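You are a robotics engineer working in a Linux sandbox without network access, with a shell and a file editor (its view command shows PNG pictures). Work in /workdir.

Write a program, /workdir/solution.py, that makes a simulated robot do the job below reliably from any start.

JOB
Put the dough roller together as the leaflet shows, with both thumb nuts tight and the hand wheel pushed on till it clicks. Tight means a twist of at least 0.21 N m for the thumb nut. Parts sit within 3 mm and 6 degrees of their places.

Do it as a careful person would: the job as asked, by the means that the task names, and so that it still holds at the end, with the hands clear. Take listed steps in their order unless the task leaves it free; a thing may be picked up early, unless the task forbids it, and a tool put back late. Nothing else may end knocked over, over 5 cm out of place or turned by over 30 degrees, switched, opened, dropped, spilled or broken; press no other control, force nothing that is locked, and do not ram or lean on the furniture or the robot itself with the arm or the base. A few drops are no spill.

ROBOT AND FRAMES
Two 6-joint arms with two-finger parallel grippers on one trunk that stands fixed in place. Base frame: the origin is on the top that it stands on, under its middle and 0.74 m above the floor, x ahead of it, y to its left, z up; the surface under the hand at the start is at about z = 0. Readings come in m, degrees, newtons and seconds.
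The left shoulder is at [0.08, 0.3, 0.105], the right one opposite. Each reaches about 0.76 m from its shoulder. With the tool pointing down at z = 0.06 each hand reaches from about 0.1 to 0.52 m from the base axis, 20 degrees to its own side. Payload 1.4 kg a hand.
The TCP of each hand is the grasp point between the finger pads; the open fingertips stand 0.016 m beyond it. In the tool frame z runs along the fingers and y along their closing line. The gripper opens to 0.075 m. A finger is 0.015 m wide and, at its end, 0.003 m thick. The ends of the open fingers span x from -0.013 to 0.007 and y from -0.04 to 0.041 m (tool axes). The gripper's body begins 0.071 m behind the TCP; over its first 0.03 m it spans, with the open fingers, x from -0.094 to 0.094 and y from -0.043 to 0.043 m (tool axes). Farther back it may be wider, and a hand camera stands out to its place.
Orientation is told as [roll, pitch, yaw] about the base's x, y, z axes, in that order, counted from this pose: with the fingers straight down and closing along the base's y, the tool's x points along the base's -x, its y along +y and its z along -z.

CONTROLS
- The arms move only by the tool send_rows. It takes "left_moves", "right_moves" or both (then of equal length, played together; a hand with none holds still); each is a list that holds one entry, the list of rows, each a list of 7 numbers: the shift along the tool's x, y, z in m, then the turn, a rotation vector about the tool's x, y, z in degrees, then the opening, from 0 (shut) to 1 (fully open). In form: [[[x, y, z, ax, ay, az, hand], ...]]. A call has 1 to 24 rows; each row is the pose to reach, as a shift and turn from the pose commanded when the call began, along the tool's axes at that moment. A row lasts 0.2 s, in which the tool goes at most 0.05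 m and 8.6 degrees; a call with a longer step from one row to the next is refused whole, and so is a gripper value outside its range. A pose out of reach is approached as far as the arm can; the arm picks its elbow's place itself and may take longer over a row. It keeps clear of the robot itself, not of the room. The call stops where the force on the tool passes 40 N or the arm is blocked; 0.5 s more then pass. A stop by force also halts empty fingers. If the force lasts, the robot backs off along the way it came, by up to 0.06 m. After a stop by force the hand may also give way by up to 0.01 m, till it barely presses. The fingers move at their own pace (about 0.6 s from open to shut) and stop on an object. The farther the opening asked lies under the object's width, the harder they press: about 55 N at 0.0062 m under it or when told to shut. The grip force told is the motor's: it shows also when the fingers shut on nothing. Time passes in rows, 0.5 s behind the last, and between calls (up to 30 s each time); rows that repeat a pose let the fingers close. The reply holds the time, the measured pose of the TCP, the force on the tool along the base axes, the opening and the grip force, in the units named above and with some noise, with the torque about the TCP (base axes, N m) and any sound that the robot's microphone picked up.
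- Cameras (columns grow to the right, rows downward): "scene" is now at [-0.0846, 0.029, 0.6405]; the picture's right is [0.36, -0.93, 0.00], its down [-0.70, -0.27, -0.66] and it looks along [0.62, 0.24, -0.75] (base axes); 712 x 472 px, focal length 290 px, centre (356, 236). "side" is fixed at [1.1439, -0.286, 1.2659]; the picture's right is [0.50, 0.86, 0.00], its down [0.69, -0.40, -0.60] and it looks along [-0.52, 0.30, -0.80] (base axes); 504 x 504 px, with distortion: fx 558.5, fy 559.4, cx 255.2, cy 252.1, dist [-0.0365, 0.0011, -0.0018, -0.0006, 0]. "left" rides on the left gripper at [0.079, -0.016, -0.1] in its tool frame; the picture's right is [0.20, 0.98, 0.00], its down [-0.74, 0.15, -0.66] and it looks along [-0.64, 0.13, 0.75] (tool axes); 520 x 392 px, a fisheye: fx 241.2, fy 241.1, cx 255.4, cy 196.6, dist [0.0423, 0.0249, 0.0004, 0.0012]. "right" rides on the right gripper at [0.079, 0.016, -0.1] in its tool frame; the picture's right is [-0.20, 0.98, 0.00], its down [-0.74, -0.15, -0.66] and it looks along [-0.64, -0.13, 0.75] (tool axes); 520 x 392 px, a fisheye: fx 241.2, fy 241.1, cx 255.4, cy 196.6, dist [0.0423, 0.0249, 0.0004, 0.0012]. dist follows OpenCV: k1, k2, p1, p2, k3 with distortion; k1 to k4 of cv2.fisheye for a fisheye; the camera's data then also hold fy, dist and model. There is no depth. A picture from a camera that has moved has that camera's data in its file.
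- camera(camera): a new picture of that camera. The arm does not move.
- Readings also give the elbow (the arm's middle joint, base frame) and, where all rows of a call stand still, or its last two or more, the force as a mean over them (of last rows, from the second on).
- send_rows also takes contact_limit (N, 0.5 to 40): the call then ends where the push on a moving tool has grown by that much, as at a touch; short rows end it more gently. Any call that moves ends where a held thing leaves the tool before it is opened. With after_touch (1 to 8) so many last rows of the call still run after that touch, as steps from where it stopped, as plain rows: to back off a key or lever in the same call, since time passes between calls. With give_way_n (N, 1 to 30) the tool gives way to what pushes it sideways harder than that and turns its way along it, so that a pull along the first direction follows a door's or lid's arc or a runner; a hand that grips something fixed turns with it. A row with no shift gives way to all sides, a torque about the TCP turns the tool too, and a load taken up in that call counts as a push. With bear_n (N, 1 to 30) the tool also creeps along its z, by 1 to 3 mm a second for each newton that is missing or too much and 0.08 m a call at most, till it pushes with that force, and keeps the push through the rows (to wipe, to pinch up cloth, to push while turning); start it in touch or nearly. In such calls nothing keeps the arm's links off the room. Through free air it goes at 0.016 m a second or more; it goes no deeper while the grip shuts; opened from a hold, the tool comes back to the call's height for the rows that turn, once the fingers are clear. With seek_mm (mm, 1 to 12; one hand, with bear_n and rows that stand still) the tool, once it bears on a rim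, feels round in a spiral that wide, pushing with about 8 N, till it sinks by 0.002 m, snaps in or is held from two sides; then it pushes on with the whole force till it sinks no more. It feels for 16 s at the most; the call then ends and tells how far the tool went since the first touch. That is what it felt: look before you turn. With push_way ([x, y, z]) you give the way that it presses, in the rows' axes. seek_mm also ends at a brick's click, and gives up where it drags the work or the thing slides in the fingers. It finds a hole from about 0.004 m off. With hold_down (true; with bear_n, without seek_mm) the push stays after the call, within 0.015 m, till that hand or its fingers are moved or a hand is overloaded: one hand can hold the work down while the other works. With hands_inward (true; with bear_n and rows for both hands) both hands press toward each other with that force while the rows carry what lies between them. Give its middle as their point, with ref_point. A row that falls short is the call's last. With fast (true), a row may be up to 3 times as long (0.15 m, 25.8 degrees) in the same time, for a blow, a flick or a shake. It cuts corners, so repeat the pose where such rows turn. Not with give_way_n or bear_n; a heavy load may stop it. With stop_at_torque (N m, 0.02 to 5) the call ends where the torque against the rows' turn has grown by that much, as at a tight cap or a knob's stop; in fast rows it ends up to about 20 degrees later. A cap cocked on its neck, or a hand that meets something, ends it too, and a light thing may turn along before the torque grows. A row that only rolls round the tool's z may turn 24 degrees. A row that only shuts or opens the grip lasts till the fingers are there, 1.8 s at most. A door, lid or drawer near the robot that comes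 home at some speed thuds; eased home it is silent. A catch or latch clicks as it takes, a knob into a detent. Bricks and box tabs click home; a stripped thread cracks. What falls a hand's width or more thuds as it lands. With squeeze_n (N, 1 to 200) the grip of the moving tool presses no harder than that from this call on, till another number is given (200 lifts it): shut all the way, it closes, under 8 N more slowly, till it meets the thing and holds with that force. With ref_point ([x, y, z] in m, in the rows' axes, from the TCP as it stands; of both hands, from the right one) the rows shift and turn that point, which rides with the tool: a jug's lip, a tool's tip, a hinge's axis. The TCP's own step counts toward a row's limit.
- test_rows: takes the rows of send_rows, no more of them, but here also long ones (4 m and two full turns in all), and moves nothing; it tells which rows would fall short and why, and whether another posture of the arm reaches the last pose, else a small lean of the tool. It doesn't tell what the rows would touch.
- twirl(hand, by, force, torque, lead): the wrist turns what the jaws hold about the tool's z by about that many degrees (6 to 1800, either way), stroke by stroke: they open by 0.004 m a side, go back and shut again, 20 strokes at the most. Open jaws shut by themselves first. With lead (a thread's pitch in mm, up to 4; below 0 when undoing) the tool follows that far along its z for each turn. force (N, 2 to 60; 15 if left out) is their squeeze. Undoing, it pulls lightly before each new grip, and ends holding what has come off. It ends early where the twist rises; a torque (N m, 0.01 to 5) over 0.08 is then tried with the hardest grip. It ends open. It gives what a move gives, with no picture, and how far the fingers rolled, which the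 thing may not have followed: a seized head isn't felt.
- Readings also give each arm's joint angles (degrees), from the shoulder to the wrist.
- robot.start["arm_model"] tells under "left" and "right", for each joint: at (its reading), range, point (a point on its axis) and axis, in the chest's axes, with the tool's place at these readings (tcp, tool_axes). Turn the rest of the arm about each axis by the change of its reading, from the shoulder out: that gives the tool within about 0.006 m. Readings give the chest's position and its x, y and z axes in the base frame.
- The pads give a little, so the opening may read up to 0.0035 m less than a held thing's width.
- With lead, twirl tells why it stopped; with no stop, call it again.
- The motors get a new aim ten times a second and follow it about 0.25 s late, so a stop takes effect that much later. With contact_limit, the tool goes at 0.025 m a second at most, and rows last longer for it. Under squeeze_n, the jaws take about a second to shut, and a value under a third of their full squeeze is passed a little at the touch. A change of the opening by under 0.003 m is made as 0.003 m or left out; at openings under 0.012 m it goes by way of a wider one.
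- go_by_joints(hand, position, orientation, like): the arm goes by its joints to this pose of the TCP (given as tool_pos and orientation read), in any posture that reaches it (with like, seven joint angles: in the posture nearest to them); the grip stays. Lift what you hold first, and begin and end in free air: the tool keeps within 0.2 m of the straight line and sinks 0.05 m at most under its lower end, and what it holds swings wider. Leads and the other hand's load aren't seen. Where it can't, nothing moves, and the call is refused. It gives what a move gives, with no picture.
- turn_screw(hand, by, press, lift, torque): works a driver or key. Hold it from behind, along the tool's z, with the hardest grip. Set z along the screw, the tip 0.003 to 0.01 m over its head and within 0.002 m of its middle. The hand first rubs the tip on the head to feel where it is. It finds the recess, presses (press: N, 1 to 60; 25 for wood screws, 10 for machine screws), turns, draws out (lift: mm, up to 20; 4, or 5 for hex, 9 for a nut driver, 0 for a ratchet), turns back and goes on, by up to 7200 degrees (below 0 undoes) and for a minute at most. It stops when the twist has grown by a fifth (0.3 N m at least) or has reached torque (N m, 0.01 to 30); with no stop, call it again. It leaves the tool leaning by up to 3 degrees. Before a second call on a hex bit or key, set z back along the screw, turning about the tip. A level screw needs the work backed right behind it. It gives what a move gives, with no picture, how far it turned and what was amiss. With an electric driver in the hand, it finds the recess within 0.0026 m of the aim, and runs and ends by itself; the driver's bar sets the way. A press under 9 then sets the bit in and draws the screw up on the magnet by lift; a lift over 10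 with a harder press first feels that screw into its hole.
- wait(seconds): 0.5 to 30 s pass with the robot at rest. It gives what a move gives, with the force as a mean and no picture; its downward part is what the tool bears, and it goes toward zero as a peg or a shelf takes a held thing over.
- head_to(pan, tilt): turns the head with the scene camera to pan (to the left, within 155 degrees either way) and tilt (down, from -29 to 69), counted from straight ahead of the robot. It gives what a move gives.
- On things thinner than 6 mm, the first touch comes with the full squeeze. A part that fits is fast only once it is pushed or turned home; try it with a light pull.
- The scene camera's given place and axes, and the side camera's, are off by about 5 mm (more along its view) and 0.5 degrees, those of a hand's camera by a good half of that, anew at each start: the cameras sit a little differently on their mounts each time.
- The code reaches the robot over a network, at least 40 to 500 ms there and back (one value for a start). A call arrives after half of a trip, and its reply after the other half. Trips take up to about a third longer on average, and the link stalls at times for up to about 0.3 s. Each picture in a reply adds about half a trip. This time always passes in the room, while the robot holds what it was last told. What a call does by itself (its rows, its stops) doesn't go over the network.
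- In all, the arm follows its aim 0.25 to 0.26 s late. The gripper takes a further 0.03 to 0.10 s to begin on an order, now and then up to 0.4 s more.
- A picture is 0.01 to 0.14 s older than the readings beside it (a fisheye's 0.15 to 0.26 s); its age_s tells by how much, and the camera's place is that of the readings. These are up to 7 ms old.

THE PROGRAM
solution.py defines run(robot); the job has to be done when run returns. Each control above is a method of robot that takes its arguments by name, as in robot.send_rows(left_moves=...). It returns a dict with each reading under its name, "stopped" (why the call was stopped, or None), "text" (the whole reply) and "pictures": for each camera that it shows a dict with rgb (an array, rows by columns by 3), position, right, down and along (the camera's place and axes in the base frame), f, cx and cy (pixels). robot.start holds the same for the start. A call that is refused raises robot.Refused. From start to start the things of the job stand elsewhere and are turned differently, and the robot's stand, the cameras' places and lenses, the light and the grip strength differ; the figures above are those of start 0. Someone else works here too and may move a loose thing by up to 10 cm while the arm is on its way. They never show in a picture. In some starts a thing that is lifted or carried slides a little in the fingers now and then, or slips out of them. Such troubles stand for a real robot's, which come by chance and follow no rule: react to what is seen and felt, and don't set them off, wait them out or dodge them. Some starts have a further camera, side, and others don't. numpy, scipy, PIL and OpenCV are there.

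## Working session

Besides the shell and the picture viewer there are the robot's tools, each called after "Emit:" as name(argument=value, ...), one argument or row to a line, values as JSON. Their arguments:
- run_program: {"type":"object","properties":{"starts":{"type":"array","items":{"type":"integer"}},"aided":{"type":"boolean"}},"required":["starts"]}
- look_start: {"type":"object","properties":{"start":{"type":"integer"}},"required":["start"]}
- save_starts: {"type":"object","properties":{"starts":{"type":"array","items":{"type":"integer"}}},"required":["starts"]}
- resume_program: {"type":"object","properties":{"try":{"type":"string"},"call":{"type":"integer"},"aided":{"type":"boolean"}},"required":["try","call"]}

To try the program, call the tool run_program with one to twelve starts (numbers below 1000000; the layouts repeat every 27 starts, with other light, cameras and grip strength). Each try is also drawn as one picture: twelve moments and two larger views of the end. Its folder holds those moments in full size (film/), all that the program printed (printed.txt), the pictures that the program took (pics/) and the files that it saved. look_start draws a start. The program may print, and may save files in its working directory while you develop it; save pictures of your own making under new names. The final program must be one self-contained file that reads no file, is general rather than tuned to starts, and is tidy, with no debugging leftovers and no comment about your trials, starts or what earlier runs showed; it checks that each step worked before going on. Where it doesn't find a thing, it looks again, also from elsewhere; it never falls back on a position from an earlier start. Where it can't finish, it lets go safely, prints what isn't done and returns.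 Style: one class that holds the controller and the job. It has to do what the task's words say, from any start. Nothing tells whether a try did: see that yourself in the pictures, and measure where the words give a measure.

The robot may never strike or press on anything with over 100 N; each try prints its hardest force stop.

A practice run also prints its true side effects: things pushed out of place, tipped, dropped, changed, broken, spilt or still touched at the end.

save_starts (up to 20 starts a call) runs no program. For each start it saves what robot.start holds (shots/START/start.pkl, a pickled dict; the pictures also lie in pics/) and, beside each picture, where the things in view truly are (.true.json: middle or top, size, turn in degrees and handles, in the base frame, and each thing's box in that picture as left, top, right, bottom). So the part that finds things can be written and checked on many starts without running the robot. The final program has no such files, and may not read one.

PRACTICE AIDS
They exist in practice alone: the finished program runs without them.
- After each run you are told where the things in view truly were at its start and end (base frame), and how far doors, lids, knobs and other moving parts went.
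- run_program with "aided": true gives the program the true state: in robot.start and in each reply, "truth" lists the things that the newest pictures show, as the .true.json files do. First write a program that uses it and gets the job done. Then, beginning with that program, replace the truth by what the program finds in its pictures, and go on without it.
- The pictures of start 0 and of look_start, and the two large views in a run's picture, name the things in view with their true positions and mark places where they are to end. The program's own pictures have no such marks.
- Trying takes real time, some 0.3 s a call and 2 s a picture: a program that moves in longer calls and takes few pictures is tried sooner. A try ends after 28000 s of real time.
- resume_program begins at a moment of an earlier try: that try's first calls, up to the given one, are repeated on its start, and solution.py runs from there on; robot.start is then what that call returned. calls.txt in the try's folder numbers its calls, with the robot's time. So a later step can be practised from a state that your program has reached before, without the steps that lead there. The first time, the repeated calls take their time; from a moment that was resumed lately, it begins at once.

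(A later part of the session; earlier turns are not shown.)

```bash
cd /workdir; wc -l src/*; cat src/a_geom.py src/e_hand.py
```

```text
  135 src/a_geom.py
  134 src/b_shape.py
   80 src/c_models.py
  289 src/d_vision.py
   99 src/e_hand.py
  280 src/f_control.py
  183 src/g_job.py
  330 src/h_work.py
 1530 total
"""Puts the dough roller together as its leaflet shows.

Every part is found by fitting its edge model to a picture. The hand's camera sees the held
part and the frame together, so a part is lined up by sight and then let down by feel.
Lengths are in metres and angles in radians, except in the models, which are in millimetres.
"""
from itertools import product
from types import SimpleNamespace as Record

import cv2
import numpy as np
from scipy.spatial.transform import Rotation

rad, norm = np.radians, np.linalg.norm
X, Y, Z = AXES = np.eye(3)
DOWN = np.diag([-1.0, 1.0, -1.0])


# ---------------------------------------------------------------- poses

def unit(v):
    return v / (norm(v, axis=-1, keepdims=True) + 1e-12)


def rot(vector):
    return Rotation.from_rotvec(np.array(vector, float)).as_matrix()


def rotvec(R):
    return Rotation.from_matrix(np.array(R, float)).as_rotvec()


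def pose(R=AXES, p=(0, 0, 0)):
    T = np.zeros(np.broadcast_shapes(np.shape(R)[:-2], np.shape(p)[:-1]) + (4, 4))
    T[..., :3, :3], T[..., :3, 3], T[..., 3, 3] = R, p, 1
    return T


def shift(p):
    return pose(AXES, p)


def planar(x, y, yaw, z=0.0):
    return pose(rot(np.multiply.outer(yaw, Z)), np.stack(np.broadcast_arrays(x, y, z), -1))


def inv(T):
    R = np.swapaxes(T[..., :3, :3], -1, -2)
    return pose(R, -(R @ T[..., :3, 3:])[..., 0])


def apply(T, P):
    return np.asarray(P) @ np.swapaxes(T[..., :3, :3], -1, -2) + (T[..., None, :3, 3] if T.ndim > 2 else T[:3, 3])


def twist(d):
    return pose(rot(d[3:]), d[:3])


def gap(A, B):
    """The shift and turn from pose A to pose B, along the outer axes."""
    return np.concatenate([B[..., :3, 3] - A[..., :3, 3],
                           rotvec(B[..., :3, :3] @ np.swapaxes(A[..., :3, :3], -1, -2))], -1)


def between(A, B, count):
    d = np.outer(np.arange(1, count + 1) / count, gap(A, B))
    return pose(rot(d[:, 3:]) @ A[:3, :3], A[:3, 3] + d[:, :3])


def yaw_of(T):
    return np.arctan2(T[..., 1, 0] - T[..., 0, 1], T[..., 0, 0] + T[..., 1, 1])


def wrap(angle, period=2 * np.pi):
    return (angle + period / 2) % period - period / 2


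# ---------------------------------------------------------------- the arm's kinematics
# Joints: heading, shoulder, elbow, wrist pitch, wrist yaw, roll. `side` is 1 on the left, -1 on the right.

UPPER, FORE, CRANK, WRIST = 0.264, np.hypot(0.245, 0.06), np.arctan2(0.06, 0.245), 0.074
SHOULDER = np.array([0.02, 0.105])
TOOL = np.array([0.044, 0.0, 0.1663])
LOW, HIGH = rad([-148, -88, 17, -88, -88, -118]), rad([148, 118, 175, 88, 88, 118])


def arm_base(side):
    return np.array([0.06, 0.3 * side, 0.0])


def forward(side, q):
    """The tool's pose, a point on each joint's axis, and these axes."""
    q = np.asarray(q, float)
    zero = 0 * q[..., 0]
    out = np.stack([np.cos(q[..., 0]), np.sin(q[..., 0]), zero], -1)
    across = np.cross(Z, out)
    pitch = np.cumsum(q[..., 1:4], -1)[..., None]
    points = [arm_base(side) + 0 * out, arm_base(side) + SHOULDER[0] * out + SHOULDER[1] * Z]
    for length, angle in zip((UPPER, FORE, WRIST), np.moveaxis(pitch, -2, 0) - np.reshape([0, CRANK, 0], (3,) + (1,) * q.ndim)):
        link = np.sin(angle) * out + np.cos(angle) * Z
        points.append(points[-1] + length * link)
    hinge = np.cross(link, across)
    yaw, roll = q[..., 4:5], q[..., 5:6]
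    z = np.cos(yaw) * link + np.sin(yaw) * across
    x = np.sin(roll) * np.cross(hinge, z) - np.cos(roll) * hinge
    R = np.stack([x, np.cross(z, x), z], -1)
    return (pose(R, points[-1] + R @ TOOL), np.stack(points + points[-1:], -2),
            np.stack([Z + 0 * out, across, across, across, hinge, z], -2))


def jacobian(side, q, point=None):
    T, points, axes = forward(side, q)
    return np.vstack([np.cross(axes, (T[:3, 3] if point is None else point) - points).T, axes.T])


def inverse(side, T):
    """Joint angles for tool poses; NaN beyond the arm's length."""
    x, z = T[..., :3, 0], T[..., :3, 2]
    w = T[..., :3, 3] - T[..., :3, :3] @ TOOL - arm_base(side)
    heading = np.arctan2(w[..., 1], w[..., 0])
    out = unit(w * [1, 1, 0])
    across = np.cross(Z, out)
    pitch = np.pi - np.arctan2((z * out).sum(-1), -z[..., 2])
    hinge = -np.cos(pitch)[..., None] * out + np.sin(pitch)[..., None] * Z
    roll = np.arctan2((x * np.cross(hinge, z)).sum(-1), -(x * hinge).sum(-1))
    r = (w * out).sum(-1) - SHOULDER[0] - WRIST * np.sin(pitch)
    h = w[..., 2] - SHOULDER[1] - WRIST * np.cos(pitch)
    cos = (r * r + h * h - UPPER ** 2 - FORE ** 2) / (2 * UPPER * FORE)
    bend = np.arccos(np.where(np.abs(cos) <= 1, cos, np.nan))
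    shoulder = np.arctan2(r, h) - np.arctan2(FORE * np.sin(bend), UPPER + FORE * np.cos(bend))
    return np.stack([heading, shoulder, bend + CRANK, wrap(pitch - shoulder - bend - CRANK),
                     np.arcsin(np.clip((z * across).sum(-1), -1, 1)), roll], -1)


# ---------------------------------------------------------------- the hand's bulk, and ways to hold things

def hand_balls(side, width):
    """Rows of place (tool frame) and radius that fill the hand."""
    rows = [(x, y, -85.5, 14.5) for x, y in product(np.linspace(-80, -7, 6), np.linspace(-29, 29, 5))]
    for t in np.linspace(0, 1, 9):
        rows += [(-89 + 91 * t, y, -76, 5) for y in (-38, 38)] + [(x, -38 + 76 * t, -76, 5) for x in (-89, 2)]
    rows += [(-44, 0, z, 30) for z in (-120, -145)] + [(89, -18 * side, -112, 20)] + [(x, 0, -135, 14) for x in (0, 30, 60)]
    for z, r in ((13.5, 2), (9, 2), (4.5, 2.2), (0, 2.4), (-6, 3), (-13, 3.8), (-22, 5.5), (-33, 8), (-46, 11), (-60, 12)):
        far = np.interp(-z, [-15.3, 2, 33, 58], [-6, -23, -58, -94])
        rows += [(x, s * (500 * width + r), z, r) for x in np.linspace(7 - r, far + r, 6) for s in (-1, 1)]
    return np.array(rows) / 1e3


def link_balls(points):
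    """Balls along the arm's links, from the points on its joints' axes."""
    balls = []
    for first, radius, count in ((1, 0.045, 7), (2, 0.04, 8), (3, 0.04, 3)):
        share = np.linspace(0, 1, count)[:, None]
        P = points[..., first, None, :] * (1 - share) + points[..., first + 1, None, :] * share
        balls.append(np.concatenate([P, 0 * P[..., :1] + radius], -1))
    return np.concatenate(balls, -2)


def room_for(P, radius, obstacles, enough=0.03):
    """The least distance of each set of balls from the obstacles, which are (shape, pose)."""
    radius, flat = np.broadcast_to(radius, P.shape[:-1]).ravel(), P.reshape(-1, 3).T.copy()
    room = np.full(len(radius), enough)
    for shape, T in obstacles:
        middle, half = apply(T, shape.centre), np.abs(T[:3, :3]) @ shape.extent + enough
        near = np.flatnonzero(flat[2] - radius < middle[2] + half[2])
        for k in (0, 1):
            near = near[np.abs(flat[k, near] - middle[k]) - radius[near] < half[k]]
        if len(near):
            room[near] = np.minimum(room[near], distance(shape, apply(inv(T), flat[:, near].T)) - radius[near])
    return room.reshape(P.shape[:-1]).min(-1)


TIP = np.array([0.001, 0, 0.012])


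def holds(points, headings, leans, best_lean, tilts=(0,), tip=TIP):
    """Tool poses in a part's frame with the fingertips at these points (mm), and how awkward each is."""
    rows = np.array([(*p, h, lean, t) for p, h, lean, t in product(points, headings, leans, tilts)])
    R = Rotation.from_euler("ZXY", rows[:, [3, 5, 4]] * [1, 1, -1], degrees=True).as_matrix() @ DOWN
    return pose(R, rows[:, :3] / 1e3 - R @ tip), ((rows[:, 4] - best_lean) / 50) ** 2 + (rows[:, 5] / 40) ** 2 + (rows[:, 1] / 45) ** 2


def turned(axis, degrees):
    return pose(rot(np.outer(rad(degrees), axis)))


def handling(grasps, width, entry, turns, fall=0.0, way=Z, mass=0.0, turn_cost=0.0, above=None, skews=(), loose=0.0, tolerance=(0.6, 0.6, 2.5, 2, 2, 1.5)):
    """How a kind of part is held (`width`) and where it begins to engage (`entry`, along `way` from its seat).

    `turns` are the ways round in which it may go in, and `fall` is how far it may slide home by itself."""
    return Record(grasps=grasps[0], cost=grasps[1], width=width / 1e3, entry=entry / 1e3, turns=turns, fall=fall / 1e3,
                  way=way, mass=mass, loose=loose / 1e3, skews=np.array(skews), gape=min(width / 1e3 + 0.025, FULL_OPENING), above=(above or entry + 28) / 1e3, tolerance=variance(*tolerance), turn_cost=turn_cost + np.zeros(len(turns)))


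LEANS, HALF_TURN = range(-45, 51, 5), turned(Z, [0, 180])
NUT_RIM = (0, 0, 11)
LOWER_AXIS = SLOT_FLOOR + BRASS_HEIGHT
UPPER_AXIS = LOWER_AXIS + BLUE_HEIGHT
ROLLER = dict(grasps=holds([(0, 0, 0)], (-90, 90), LEANS, -15, range(-30, 31, 10), 0 * TIP), width=44, entry=9, mass=0.68,
              turns=turned(Y, range(-40, 41, 10)), turn_cost=(np.arange(-40, 41, 10) / 35) ** 2, tolerance=(0.8, 0.8, 2.5, 0.7, 6, 0.5))
HANDLING = {
    "bearing": handling(holds([(0, 0, 11)], (0, 180), LEANS, 10), 25.4, POST_TOP - SLOT_FLOOR, HALF_TURN, 45, mass=0.08, skews=(15, 30)),
    "block": handling(holds([(0, 0, 30)], (0, 180), LEANS, 10), 25.4, POST_TOP - LOWER_AXIS, HALF_TURN, 20, mass=0.04, skews=(15, 30)),
    "cap": handling(holds([(0, 0, 16)], (0, 180), LEANS, 10), 25.4, POST_TOP - UPPER_AXIS, HALF_TURN, 21, mass=0.08, skews=(15, 30)),
    "drive roller": handling(above=POST_TOP - LOWER_AXIS + 20, **ROLLER),
    "upper roller": handling(above=POST_TOP - UPPER_AXIS + 25, **ROLLER),
    "bridge": handling(holds([(0, y, 11) for y in (0, 25, -25, 55, -55)], (-90, 90), LEANS, -15), 22, STUD_TOP - POST_TOP,
                       (turned(Y, [0, -4, -8, -12])[:, None] @ HALF_TURN).reshape(-1, 4, 4), 8,
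                       mass=0.2, skews=(15, 30), turn_cost=np.repeat([0, 0.6, 1.2, 2.0], 2), tolerance=(0.4, 0.4, 2, 0.7, 2, 0.2)),
    "nut": handling(holds([NUT_RIM], range(0, 360, 20), range(0, 51, 5), 20), 31, STUD_TOP - NUT_SEAT,
                    turned(Z, range(0, 360, 20)), loose=7.5),
    "plate": handling(holds([(0, y, 6) for y in (0, 20, -20, 45, -45, 75, -75)], (-90, 90), LEANS, -15), 55,
                      REST_PIN_TOP - REST_TOP, HALF_TURN, 6, above=29, skews=(8, 15)),
    "wheel": handling(holds([(-29, 0, 5)], (0,), range(10, 61, 5), 25), 16, 18, turned(Y, range(-30, 31, 10)), way=-Y),
}

# Look-alikes are sought together, and large things first.
ROLLERS = ("drive roller", "upper roller")
FAMILIES = [ROLLERS, ("wheel",), ("plate",), ("bridge",), ("block",), ("bearing", "cap"), ("nut",)]

# The leaflet's steps: a kind of part, and its seats in the frame.
STEPS = [(kind, [shift(np.array(seat) / 1e3) for seat in seats]) for kind, seats in (
    ("bearing", [(0, s * CHEEK, SLOT_FLOOR) for s in (1, -1)]),
    ("drive roller", [(0, 0, LOWER_AXIS)]),
    ("block", [(0, s * CHEEK, LOWER_AXIS) for s in (1, -1)]),
    ("upper roller", [(0, 0, UPPER_AXIS)]),
    ("cap", [(0, s * CHEEK, UPPER_AXIS) for s in (1, -1)]),
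    ("bridge", [(0, 0, POST_TOP)]),
    ("nut", [(STUD, s * CHEEK, NUT_SEAT) for s in (1, -1)]),
    ("plate", [(s * PLATE_X, 0, REST_TOP) for s in (1, -1)]),
    ("wheel", [(0, -147, LOWER_AXIS)]))]
```

```bash
cd /workdir; cat src/f_control.py
```

```text
# ---------------------------------------------------------------- the controller and the job

PLAY = rad([0.5, 1.1, 1.0, 1.2, 1.1, 0.8])          # how far a joint's aim must lead before friction lets it go
SCATTER = rad([0.15, 0.2, 0.3, 0.15, 0.1, 0.1])     # how exactly a joint then stops
STIFFNESS = np.array([80.0, 80, 80, 10, 10, 10])    # N m per radian
UNMODELLED = np.diag(np.r_[rad([0.2] * 6), 0, 0] ** 2)
LIFT = np.array([0.0, -1, 0, 0, 0, 0])
TOUCH, MARGIN = 0.0015, 0.025
STROKE_STEP = 7.0                                   # degrees between the grasps round a nut
TWIST, WRIST_DRAG = 0.34, 0.13                      # N m: what a nut is given, and what friction adds to the reading


class Assembler:
    def __init__(self, robot):
        self.robot = robot
        self.arms = [Record(name=name, side=side, held=None, failed=[], opening=FULL_OPENING, lead=np.array([-PLAY, PLAY]),
                            error=np.zeros(8), doubt=np.diag(np.r_[rad([1.5, 1.2, 1.2, 3.5, 2, 2]), 0.006, 0.006] ** 2))
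                     for name, side in (("left", 1), ("right", -1))]
        self.things, self.fitted, self.fixtures, self.mistaken = [], [], [], []
        self.frame, self.snapped = None, False
        self.take(robot.start)

    # ------------------------------------------------------------ where the arms are
    # A posture holds the joints as the motors read them. `error` is what the cameras show them to be off by.

    def take(self, reply):
        self.reply = reply
        self.snapped |= "snap" in reply.get("text", "")
        for arm in self.arms:
            R = Rotation.from_euler("xyz", reply[arm.name + "_orientation"], degrees=True).as_matrix() @ DOWN
            arm.q, arm.width = inverse(arm.side, pose(R, reply[arm.name + "_tool_pos"])), reply[arm.name + "_width"]
            if np.isnan(arm.q).any():
                angles = np.delete(reply[arm.name + "_joint angles"], 2) - 90 * np.eye(6)[4]
                arm.q = rad(angles) * [-arm.side, 1, 1, 1, arm.side, -arm.side]

    def tool(self, arm, q=None):
        return shift([*arm.error[6:], 0]) @ forward(arm.side, (arm.q if q is None else q) + arm.error[:6])[0]

    def posture(self, arm, T):
        return inverse(arm.side, shift([*-arm.error[6:], 0]) @ T) - arm.error[:6]

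    def motion(self, arm, point, q=None):
        """How each joint moves and turns a point that rides with the tool."""
        return jacobian(arm.side, (arm.q if q is None else q) + arm.error[:6], point - [*arm.error[6:], 0])

    def balls(self, arm, q, width):
        T, points, _ = forward(arm.side, q + arm.error[:6])
        hand = hand_balls(arm.side, width)
        P = apply(T, hand[:, :3])
        hand = np.concatenate([P, np.broadcast_to(hand[:, 3:], P.shape[:-1] + (1,))], -1)
        return np.concatenate([hand, link_balls(points)], -2) + [*arm.error[6:], 0, 0]

    def obstacles(self, without=None):
        return self.fixtures + [(SHAPES[t.kind], t.pose) for t in self.things + self.fitted
                                if t is not without and not any(t is arm.held for arm in self.arms)]

    def room(self, arm, q, width, without=None, floor=-0.006):
        """For each posture, how far the arm and what it holds stay from everything else."""
        balls = self.balls(arm, q, width)
        hand = balls[..., :len(hand_balls(arm.side, width)), :]
        bases = np.hypot(np.hypot(hand[..., 0] - arm_base(1)[0], np.abs(hand[..., 1]) - arm_base(1)[1]), np.maximum(hand[..., 2] - 0.1, 0))
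        if arm.held and arm.held is not without:
            P = SHAPES[arm.held.kind].P
            P = apply(self.tool(arm, q) @ arm.held.grip, P[::len(P) // 250 + 1])
            balls = np.concatenate([balls, np.concatenate([P, 0 * P[..., :1]], -1)], -2)
        height = (balls[..., 2] - balls[..., 3]).min(-1) - floor
        return np.min([height, (bases - hand[..., 3] - 0.07).min(-1) / 3,
                       room_for(balls[..., :3], balls[..., 3], self.obstacles(without))], 0)

    # ------------------------------------------------------------ moving

    def bend(self, arm, q, force, point):
        """How far the aim must lie beyond a posture for this force at a point."""
        return np.asarray(force) @ self.motion(arm, point, q)[:3] / STIFFNESS

    def sag(self, arm, q):
        if not arm.held:
            return 0 * q
        return self.bend(arm, q, 9.8 * HANDLING[arm.held.kind].mass * Z, (self.tool(arm, q) @ arm.held.grip)[:3, 3])

    def rest(self, arm, q):
        """The aim at which no joint wants to leave a posture."""
        return q + arm.lead.mean(0) + self.sag(arm, q)

    def anchor(self, arm):
        """Sets the aim anew where the arm stands, since rows count from the aim."""
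        arm.aim = np.clip(self.rest(arm, arm.q), LOW + 0.01, HIGH - 0.01)
        T = forward(arm.side, arm.aim)[0]
        self.take(self.robot.go_by_joints(
            hand=arm.name, position=T[:3, 3].tolist(), like=list(self.reply[arm.name + "_joint angles"]),
            orientation=Rotation.from_matrix(T[:3, :3] @ DOWN).as_euler("xyz", degrees=True).tolist()))

    def play(self, arm, aims, pace=1.0, **options):
        """Leads the arm's aim through these joint angles. False if something stopped it."""
        rows = [arm.aim]
        for aim in np.clip(aims, LOW + 0.002, HIGH - 0.002):
            T = forward(arm.side, np.linspace(rows[-1], aim, 9))[0]
            steps = gap(T[:-1], T[1:])
            count = 8 * max(norm(steps[:, :3], axis=1).max() / 0.047, norm(steps[:, 3:], axis=1).max() / rad(8.2),
                            np.abs(aim - rows[-1]).max() / rad(80)) / pace
            rows += list(np.linspace(rows[-1], aim, int(count) + 2)[1:])
        for first in range(1, len(rows), 24):
            part = np.array(rows[first - 1:first + 24])
            T = forward(arm.side, part)[0]
            steps = gap(np.eye(4), inv(T[0]) @ T[1:])
            moves = np.column_stack([steps[:, :3], np.degrees(steps[:, 3:]), [arm.opening / FULL_OPENING] * len(steps)])
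            self.take(self.robot.send_rows(**{arm.name + "_moves": [moves.tolist()]}, **options))
            arm.aim = part[-1]
            if self.reply["stopped"] or "out of reach" in self.reply["text"]:
                self.anchor(arm)
                return False
        return True

    def follow(self, arm, path, pace=1.0, pause=0, relax=True, free=True):
        """Goes through postures, leading each joint by its play, and relaxes at the end."""
        aims, last, way = [], arm.q, np.zeros(6)
        for q in path:
            before, way = way, np.where(np.abs(q - last) > rad(0.03), np.sign(q - last), 0)
            lead = arm.lead.mean(0) + way * (arm.lead[1] - arm.lead[0]) / 2
            if (way != before).any() and (pause or not aims):
                aims.append(last + lead + self.sag(arm, last))
            aims += [q + lead + self.sag(arm, q)] * (1 + pause)
            last, run = q, np.abs(q - last)
        aims += [aims[-1]] * (3 - pause) + [self.rest(arm, last)] * relax
        arrived = self.play(arm, aims, pace)
        if arrived and free:
            miss = np.clip(last - arm.q, -0.025, 0.025) * (run > rad(0.6)) * (0.2 if run.max() < rad(25) else 0.07)
            arm.lead = np.clip(arm.lead + miss * [1 + (way < 0), 1 + (way > 0)], [-2.2 * PLAY, 0.3 * PLAY], [-0.3 * PLAY, 2.2 * PLAY])
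        return arrived

    def glide(self, arm, T, pace=0.5, **options):
        """Takes the tool straight to a pose."""
        start = self.tool(arm)
        path = self.posture(arm, between(start, T, int(norm(T[:3, 3] - start[:3, 3]) / 0.02) + 1))
        if np.isnan(path[-1]).any():
            return False
        return self.follow(arm, path[~np.isnan(path).any(1)], pace, **options)

    def trim(self, arm, T, point, tolerance, tries=3):
        """Brings the tool to a pose with as few joints as will do. `point` (tool frame) is what has to be right.

        Friction allows no small steps, so a joint takes a run-up for them. True if the tool had to be moved."""
        scale = 1 / np.sqrt(np.diag(tolerance))
        for done in range(tries):
            here = self.tool(arm) @ shift(point)
            miss = gap(here, T @ shift(point)) * scale
            J, options = self.motion(arm, here[:3, 3]) * scale[:, None], []
            for used in np.array(list(product((False, True), repeat=6))):
                change = np.zeros(6)
                change[used] = np.linalg.solve(J[:, used].T @ J[:, used] + 400 * np.eye(used.sum()), J[:, used].T @ miss)
                change = np.clip(arm.q + change, LOW + 0.02, HIGH - 0.02) * used - arm.q * used
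                options.append((norm(miss - J @ change) ** 2 + norm(J * SCATTER * used) ** 2 + 0.5 * used.any(), change))
            change = min(options, key=lambda option: option[0])[1]
            if np.abs(miss).max() < 1 or not change.any():
                return done > 0
            run_up = -np.sign(change) * rad(0.8) * (np.abs(change) < rad(0.7))
            self.follow(arm, [arm.q + run_up] * int(run_up.any()) + [arm.q + change], pause=1)
        return True

    def route(self, arm, goal):
        """Postures that lead to the goal clear of everything: straight, over the top, or by a detour."""
        start, random = arm.q, np.random.default_rng(0)
        ends = self.room(arm, np.array([start, goal]), arm.opening, floor=0.04)

        def shortfall(path):
            q = np.vstack([np.linspace(a, b, int(np.abs(b - a).max() / 0.025) + 2) for a, b in zip([start] + path, path)])
            P = self.tool(arm, q)[:, :3, 3]
            gone = np.r_[0, np.cumsum(norm(np.diff(P, axis=0), axis=1))]
            need = np.minimum(MARGIN, np.minimum(ends[0] + 0.15 * gone, ends[1] + 0.15 * (gone[-1] - gone)) - 0.002)
            return (need - self.room(arm, q, arm.opening, floor=0.04)).max()

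        def routes():
            yield [goal]
            for a, b in sorted(product(range(5), repeat=2), key=sum)[1:]:
                yield [start + rad(10) * a * LIFT] * (a > 0) + [goal + rad(10) * b * LIFT] * (b > 0) + [goal]
            for _ in range(150):
                via = [q + random.uniform(5, 35) * rad(LIFT + random.normal(size=6) * [0.3, 0, 0.5, 0.7, 0.5, 0.7]) for q in (start, goal)]
                yield [np.clip(q, LOW + 0.05, HIGH - 0.05) for q in via] + [goal]

        best = (np.inf, None)
        for count, path in enumerate(routes()):
            best = min(best, (shortfall(path), path), key=lambda option: option[0])
            if best[0] <= (0.003 if count > 24 else 0):
                break
        return best[1]

    def travel(self, arm, goal):
        """Goes to a posture, with the other arm out of the way."""
        other = self.arms[arm is self.arms[0]]
        if other.q[0] * other.side < 1.2 or self.tool(other)[2, 3] < 0.18:
            self.follow(other, self.route(other, self.parked(other)), pause=1)
        if np.abs(arm.q - goal).max() > 0.04:
            self.follow(arm, self.route(arm, goal), pause=1)

    def parked(self, arm, heading=75):
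        return rad([heading * arm.side, -15, 95, 82, 0, 0])

    def set_fingers(self, arm, opening):
        arm.opening = min(opening, FULL_OPENING)
        self.play(arm, [arm.aim] * 2)

    def relax(self, arm):
        self.play(arm, [self.rest(arm, arm.q)])

    def rise(self, arm, height, way=Z):
        """Moves the tool straight up, or as nearly so as the joints allow."""
        if not self.glide(arm, shift(height * way) @ self.tool(arm)) or self.reply["stopped"]:
            self.follow(arm, [arm.q + LIFT * height / 0.4], 0.5)

    # ------------------------------------------------------------ looking

    def look(self, arm):
        return self.hand_view(arm, self.robot.camera(camera=arm.name)["pictures"][arm.name])

    def hand_view(self, arm, picture):
        view = view_of(picture)
        hide_hand(view, arm.side, arm.width, arm.mount)
        view.pose, view.tints = self.tool(arm) @ arm.mount, tints_of(view)
        return view

    def look_round(self, pan, tilt):
        self.take(self.robot.head_to(pan=pan, tilt=tilt))
        return self.robot.camera(camera="scene")["pictures"]["scene"]

    def scene_view(self, picture):
        view = view_of(picture)
        for arm in self.arms:
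            hide_balls(view, self.balls(arm, arm.q, arm.width))
        view.tints = tints_of(view)
        return view

    def screens(self, arm, view, without):
        """What may hide a thing in this view, in the camera's frame."""
        eye = inv(view.pose)
        screens = [(shape, eye @ T) for shape, T in self.obstacles() if T is not without and shape is not SHAPES["leaflet"]]
        return screens + ([(SHAPES[arm.held.kind], inv(arm.mount) @ arm.held.grip)] if arm and arm.held else [])

    def sight(self, arm, view, shape, T, doubt):
        """Fits a thing that stands at about T, and learns from it how far the arm's readings are off."""
        H = -np.kron(np.eye(2), T[:3, :3].T) @ np.column_stack([self.motion(arm, T[:3, 3]), np.eye(6)[:, :2]])
        spread = H @ (arm.doubt + UNMODELLED) @ H.T + doubt
        expected, others = inv(view.pose) @ T, self.screens(arm, view, T)
        found = fit(view, shape, expected, spread, others)
        if found.quality < 0.85:
            found = max(found, fit(view, shape, climb(view, shape, expected[None], 2 * spread)[0], spread, others, expected),
                        key=lambda f: f.quality)
        d = gap(np.eye(4), inv(expected) @ found.pose)
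        found.surprise = d @ np.linalg.solve(spread, d)
        if found.quality < 0.55 or found.support < 25 or found.surprise > 40:
            return None
        gain = arm.doubt @ H.T @ np.linalg.inv(spread)
        arm.error = arm.error + gain @ d
        arm.doubt = arm.doubt - gain @ (spread - np.linalg.inv(found.information + np.linalg.inv(spread))) @ gain.T + 0.02 * UNMODELLED
        view.pose = self.tool(arm) @ arm.mount
        return view.pose @ found.pose

    def sight_frame(self, arm, view):
        seen = self.sight(arm, view, SHAPES["frame"], self.frame, variance(0.5, 0.5, 0.3, 0.05, 0.05, 0.1))
        if seen is not None:
            arm.frame = seen
        return seen is not None

    def sight_held(self, arm, view):
        """Finds how the held part sits in the fingers."""
        thing, eye = arm.held, inv(arm.mount)
        shape, expected = SHAPES[thing.kind], eye @ thing.grip
        close = Record(**vars(view) | {"free": view.whole, "sees": lambda P: past_fingers(apply(arm.mount, P), arm.mount[:3, 3], arm.width)})
        others = [(other, inv(view.pose) @ T) for other, T in self.obstacles()]
        back = inv(thing.grip)
        carry = np.kron(np.eye(2), back[:3, :3])
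        carry[:3, 3:] = np.cross(back[:3, 3], back[:3, :3].T).T
        spread = carry @ variance(2, 1, 2, 1.5, 4, 1.5) @ carry.T
        found = fit(close, shape, expected, spread, others)
        if found.quality < 0.8:
            found = max(found, fit(close, shape, expected, spread, others, wide=True),
                        fit(close, shape, climb(view, shape, expected[None], 6 * spread)[0], spread, others), key=lambda f: f.quality)
        if found.quality > 0.55:
            thing.grip = arm.mount @ found.pose
        return found.quality > 0.55
```

```bash
cd /workdir; cat src/g_job.py
```

```text
    # ------------------------------------------------------------ finding the parts

    def open_table(self, P, nearest=0.07):
        """Which places may hold a loose part."""
        free = (np.abs(apply(inv(self.frame), P)[:, :2]) > [0.104, 0.14]).any(1) & (norm(P[:, :2], axis=1) > 0.07)
        reach = np.min([norm((P - arm_base(arm.side))[:, :2], axis=1) for arm in self.arms], 0)
        for shape, T in self.fixtures:
            if shape is SHAPES["leaflet"]:
                free &= (apply(inv(T), P)[:, 0] < 0) | (np.abs(apply(inv(T), P)[:, 1]) > 0.212)
        return free & (reach > nearest) & (reach < 0.8)

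    def forget(self, thing):
        self.things = [t for t in self.things if t is not thing]

    def missing(self, family):
        return sum(len(seats) for kind, seats in STEPS if kind in family) - sum(t.kind in family for t in self.things + self.fitted)

    def identify(self, view, family, T):
        """Which of two look-alikes stands at a pose, and which way round. The kind is None if the view doesn't tell."""
        if len(family) == 1:
            return family[0], T
        across = np.linspace(-1, 1, 21)[:, None, None]
        if family == ROLLERS:
            gear = 0.021 * (np.sin(across) * X + np.cos(across) * Z) + 0.1385 * Y
            ends = [read(view, T @ turn, gear) for turn in HALF_TURN]
            dark = [end.tints[BLACK] - end.colour[:, 0].mean() / 200 if end.seen else -0.3 for end in ends]
            if abs(dark[0] - dark[1]) < 0.15:
                return None, T
            T = T @ HALF_TURN[np.argmax(dark)]
            line = read(view, T, 0.013 * across * X + np.outer([-0.144, -0.148, -0.152], Y))
        else:
            line = read(view, T, 0.0095 * across * X + np.outer([-0.004, 0, 0.004], Y) + 0.02 * Z)
        striped = norm(np.ptp(line.colour, axis=0)) > 0.25 * (line.colour[:, 0].mean() + 25)
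        wanted = [kind for kind in family if self.missing([kind]) > 0]
        return family[1 - striped] if line.seen else wanted[0] if len(wanted) == 1 else None, T

    def survey(self, view, centre=(0.3, 0.1), radius=0.7):
        """Adds the loose parts that this view shows and that aren't known yet."""
        for shape, T in self.fixtures[:1]:
            for solid in shape.solids[1:]:
                hide(view, apply(inv(view.pose) @ T, solid.mid + solid.half * list(product((-1, 1), repeat=3))), 1)
        for family in FAMILIES:
            if self.missing(family) <= 0:
                continue
            for found in spot(view, family[0], np.array(centre), radius, len(family) * 2 + 2, self.open_table):
                P = apply(found.pose, SHAPES[family[0]].P[::10])
                taken = room_for(P[None], 0.0, self.obstacles())[0] < 0.002
                known = any(kind in family and norm(place - found.pose[:3, 3]) < 0.02 for kind, place in self.mistaken)
                if self.missing(family) > 0 and not taken and not known and found.quality > 0.65 and found.colour > 0.5:
                    kind, T = self.identify(view, family, found.pose)
                    if kind:
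                        self.things.append(Record(kind=kind, pose=T))

    def find_leaflet(self, view):
        if all(shape is not SHAPES["leaflet"] for shape, _ in self.fixtures):
            for found in spot(view, "leaflet", apply(self.frame, [0.15, 0.15, 0]), 0.15, 4):
                T = inv(self.frame) @ found.pose
                if found.quality > 0.63 and abs(yaw_of(T)) < 0.25 and T[0, 3] > 0.1:
                    self.fixtures.append((SHAPES["leaflet"], found.pose))
                    return

    def find_tins(self, view):
        for T in spot_tins(view, np.arange(0.15, 0.85, 0.008), np.arange(-0.75, -0.1, 0.008)):
            if all(shape is not SHAPES["tin"] or norm((T - known)[:3, 3]) > 0.05 for shape, known in self.fixtures):
                self.fixtures.append((SHAPES["tin"], T))

    def search(self, kinds):
        """Looks about, with the head and then with the hands, till all loose parts of these kinds are known."""
        left, right = self.arms
        for pan, heading in ((15, 145), (-35, 145), (35, -80)):
            if self.missing(kinds) > 0:
                self.travel(right, rad([-130, 20, 62, 80, 0, 0]))
                self.travel(left, rad([heading, 45, 25, 80, 0, 0]))
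                view = self.scene_view(self.look_round(pan, 55))
                self.find_leaflet(view)
                self.find_tins(view)
                self.survey(view)
        for arm, heading in ((left, -40), (right, 20), (left, 45), (right, 65), (left, -85), (left, 0), (left, 85), (right, -10)):
            if self.missing(kinds) > 0:
                self.travel(arm, self.parked(arm, heading * arm.side))
                self.survey(self.look(arm))

    def confirm(self, arm, view, thing):
        """Finds a loose part anew from close by; it may have been moved, or mistaken."""
        family = next(f for f in FAMILIES if thing.kind in f)
        shape, level = SHAPES[thing.kind], np.kron(np.eye(2), thing.pose[:3, :3].T)
        doubt = level @ variance(7, 7, 0.7, 0.3, 0.3, 5) @ level.T
        seen = self.sight(arm, view, shape, thing.pose, doubt)
        if seen is None:
            self.forget(thing)
            return False
        thing.pose = seen
        if family != ROLLERS:
            self.forget(thing)
            thing.kind = self.identify(view, family, seen)[0] or thing.kind
            self.things.append(thing)
        return True

    # ------------------------------------------------------------ planning

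    def ease(self, arm, tools):
        """How well each tool pose suits the arm: 0 at best, less where it has failed, -inf if it can't be reached."""
        q = self.posture(arm, tools)
        slack = np.nan_to_num(np.minimum(q - LOW, HIGH - q).min(-1), nan=-1)
        failed = sum(3 * np.exp(-4 * (((tools - T) * [1, 1, 1, 10]) ** 2).sum((-1, -2))) for T in arm.failed)
        return np.where(slack > rad(2), -ramp(slack, rad(10), rad(2)) ** 2 - failed, -np.inf)

    def merit(self, arm, tools, width, thing):
        """The same, with the room round the hand."""
        merit = self.ease(arm, tools)
        able = np.isfinite(merit)
        if able.any():
            room = self.room(arm, self.posture(arm, tools[able]), width, thing)
            merit[able] += np.where(room > -TOUCH, -2 * ramp(room, 0.01, TOUCH) ** 2 - 3 * ramp(room, TOUCH, -TOUCH), -np.inf)
        return merit

    def taking(self, arm, thing, T, skews=(0,)):
        """For each grasp of a part that stands at T: its merit, and how the tool has to stand in the part's frame.

        Fingers that come askew turn the part as they close."""
        how = HANDLING[thing.kind]
        tips = shift(apply(how.grasps, TIP[None])[:, 0])
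        tools = tips @ turned(Z, skews)[:, None] @ inv(tips) @ how.grasps
        merit = sum(self.merit(arm, shift(rise * Z) @ T @ tools, how.gape, thing) for rise in (0, 0.045)) / 2
        merit -= np.abs(skews)[:, None] / 15
        return merit.max(0), tools[merit.argmax(0), np.arange(len(tips))]

    def release(self, arm, thing, seats, grasps):
        """How far short of its seat a part has to be let go with these grasps, and the merit of that."""
        how = HANDLING[thing.kind]
        falls = np.arange(0, how.fall + 1e-6, 0.003)
        merit = np.array([self.merit(arm, self.frame @ shift(fall * how.way) @ seats @ grasps, how.width + 0.005, thing) - 25 * fall
                          for fall in falls])
        return falls[merit.argmax(0)], merit.max(0)

    def giving(self, arm, thing, seat):
        """For each grasp, the best way round to put the part in, and its merit."""
        how = HANDLING[thing.kind]
        seats = seat @ how.turns
        above = self.frame @ shift((how.above - 0.01) * how.way) @ seats[:, None] @ how.grasps
        merit = self.ease(arm, above) - how.turn_cost[:, None]
        turn, grasp = np.nonzero(merit >= np.maximum(np.sort(merit, 0)[-min(4, len(seats))], -99))
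        merit[:] = -np.inf
        if len(turn):
            merit[turn, grasp] = (self.merit(arm, above[turn, grasp], how.width, thing) - how.turn_cost[turn]
                                  + self.release(arm, thing, seats[turn], how.grasps[grasp])[1])
        stretch = max(norm((apply(self.frame, seat[:3, 3]) - arm_base(arm.side))[:2]) - 0.49, 0)
        return seats[merit.argmax(0)], merit.max(0) - how.cost - stretch * (50 if thing.kind == "nut" else 15)

    def plan(self, thing, gives):
        """The best way to take a part: straight to its seat, or first to a place on the table where it can be."""
        how = HANDLING[thing.kind]
        takes, tools = zip(*[self.taking(arm, thing, thing.pose) for arm in self.arms])
        if np.max(takes - how.cost / 4) < -1.5:
            takes, tools = zip(*[self.taking(arm, thing, thing.pose, np.r_[0, how.skews, -how.skews]) for arm in self.arms])
        direct = np.array([take + give for take, (_, give) in zip(takes, gives)])
        k, grasp = np.unravel_index(direct.argmax(), direct.shape)
        best = Record(merit=direct.max(), arm=self.arms[k], thing=thing, grasp=how.grasps[grasp], tool=tools[k][grasp],
                      seat=gives[k][0][grasp], stop=None)
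        if best.merit > max(give.max() for _, give in gives) - 1.5 or thing.kind not in ("bearing", "block", "cap", "nut", "plate", "bridge"):
            return best
        spots = np.array(list(product(np.arange(0.12, 0.5, 0.04), np.arange(-0.3, 0.7, 0.04), np.arange(0, np.pi, np.pi / 8))))
        stops = planar(*spots[self.open_table(spots * [1, 1, 0], 0.18)].T)
        P = SHAPES[thing.kind].P
        room = room_for(apply(stops, P[::len(P) // 40]), 0.0, self.obstacles(thing), 0.04)
        stops, room = stops[room > 0.025], room[room > 0.025]

        def rated(merits):
            return np.array([[self.ease(arm, stops @ how.grasps[n]) + merit[n] for n in np.argsort(-merit)[:12]]
                             for arm, merit in zip(self.arms, merits)]).max((0, 1))

        firsts, seconds = [take - how.cost / 4 for take in takes], [give for _, give in gives]
        rough = rated(firsts) + rated(seconds) + 20 * room - norm(stops[:, :3, 3] - self.frame[:3, 3] + 0.15 * X, axis=1)
        for stop in stops[np.argsort(-rough)[:12 * np.isfinite(rough).any()]]:
            there = np.array([self.taking(arm, thing, stop)[0] for arm in self.arms])
            first = there + firsts
            merit = first.max() + (there + seconds).max() - 1.5
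            if merit > best.merit + 0.1:
                k, grasp = np.unravel_index(first.argmax(), first.shape)
                best = Record(merit=merit, arm=self.arms[k], thing=thing, grasp=how.grasps[grasp], tool=tools[k][grasp],
                              seat=None, stop=stop)
        return best
```

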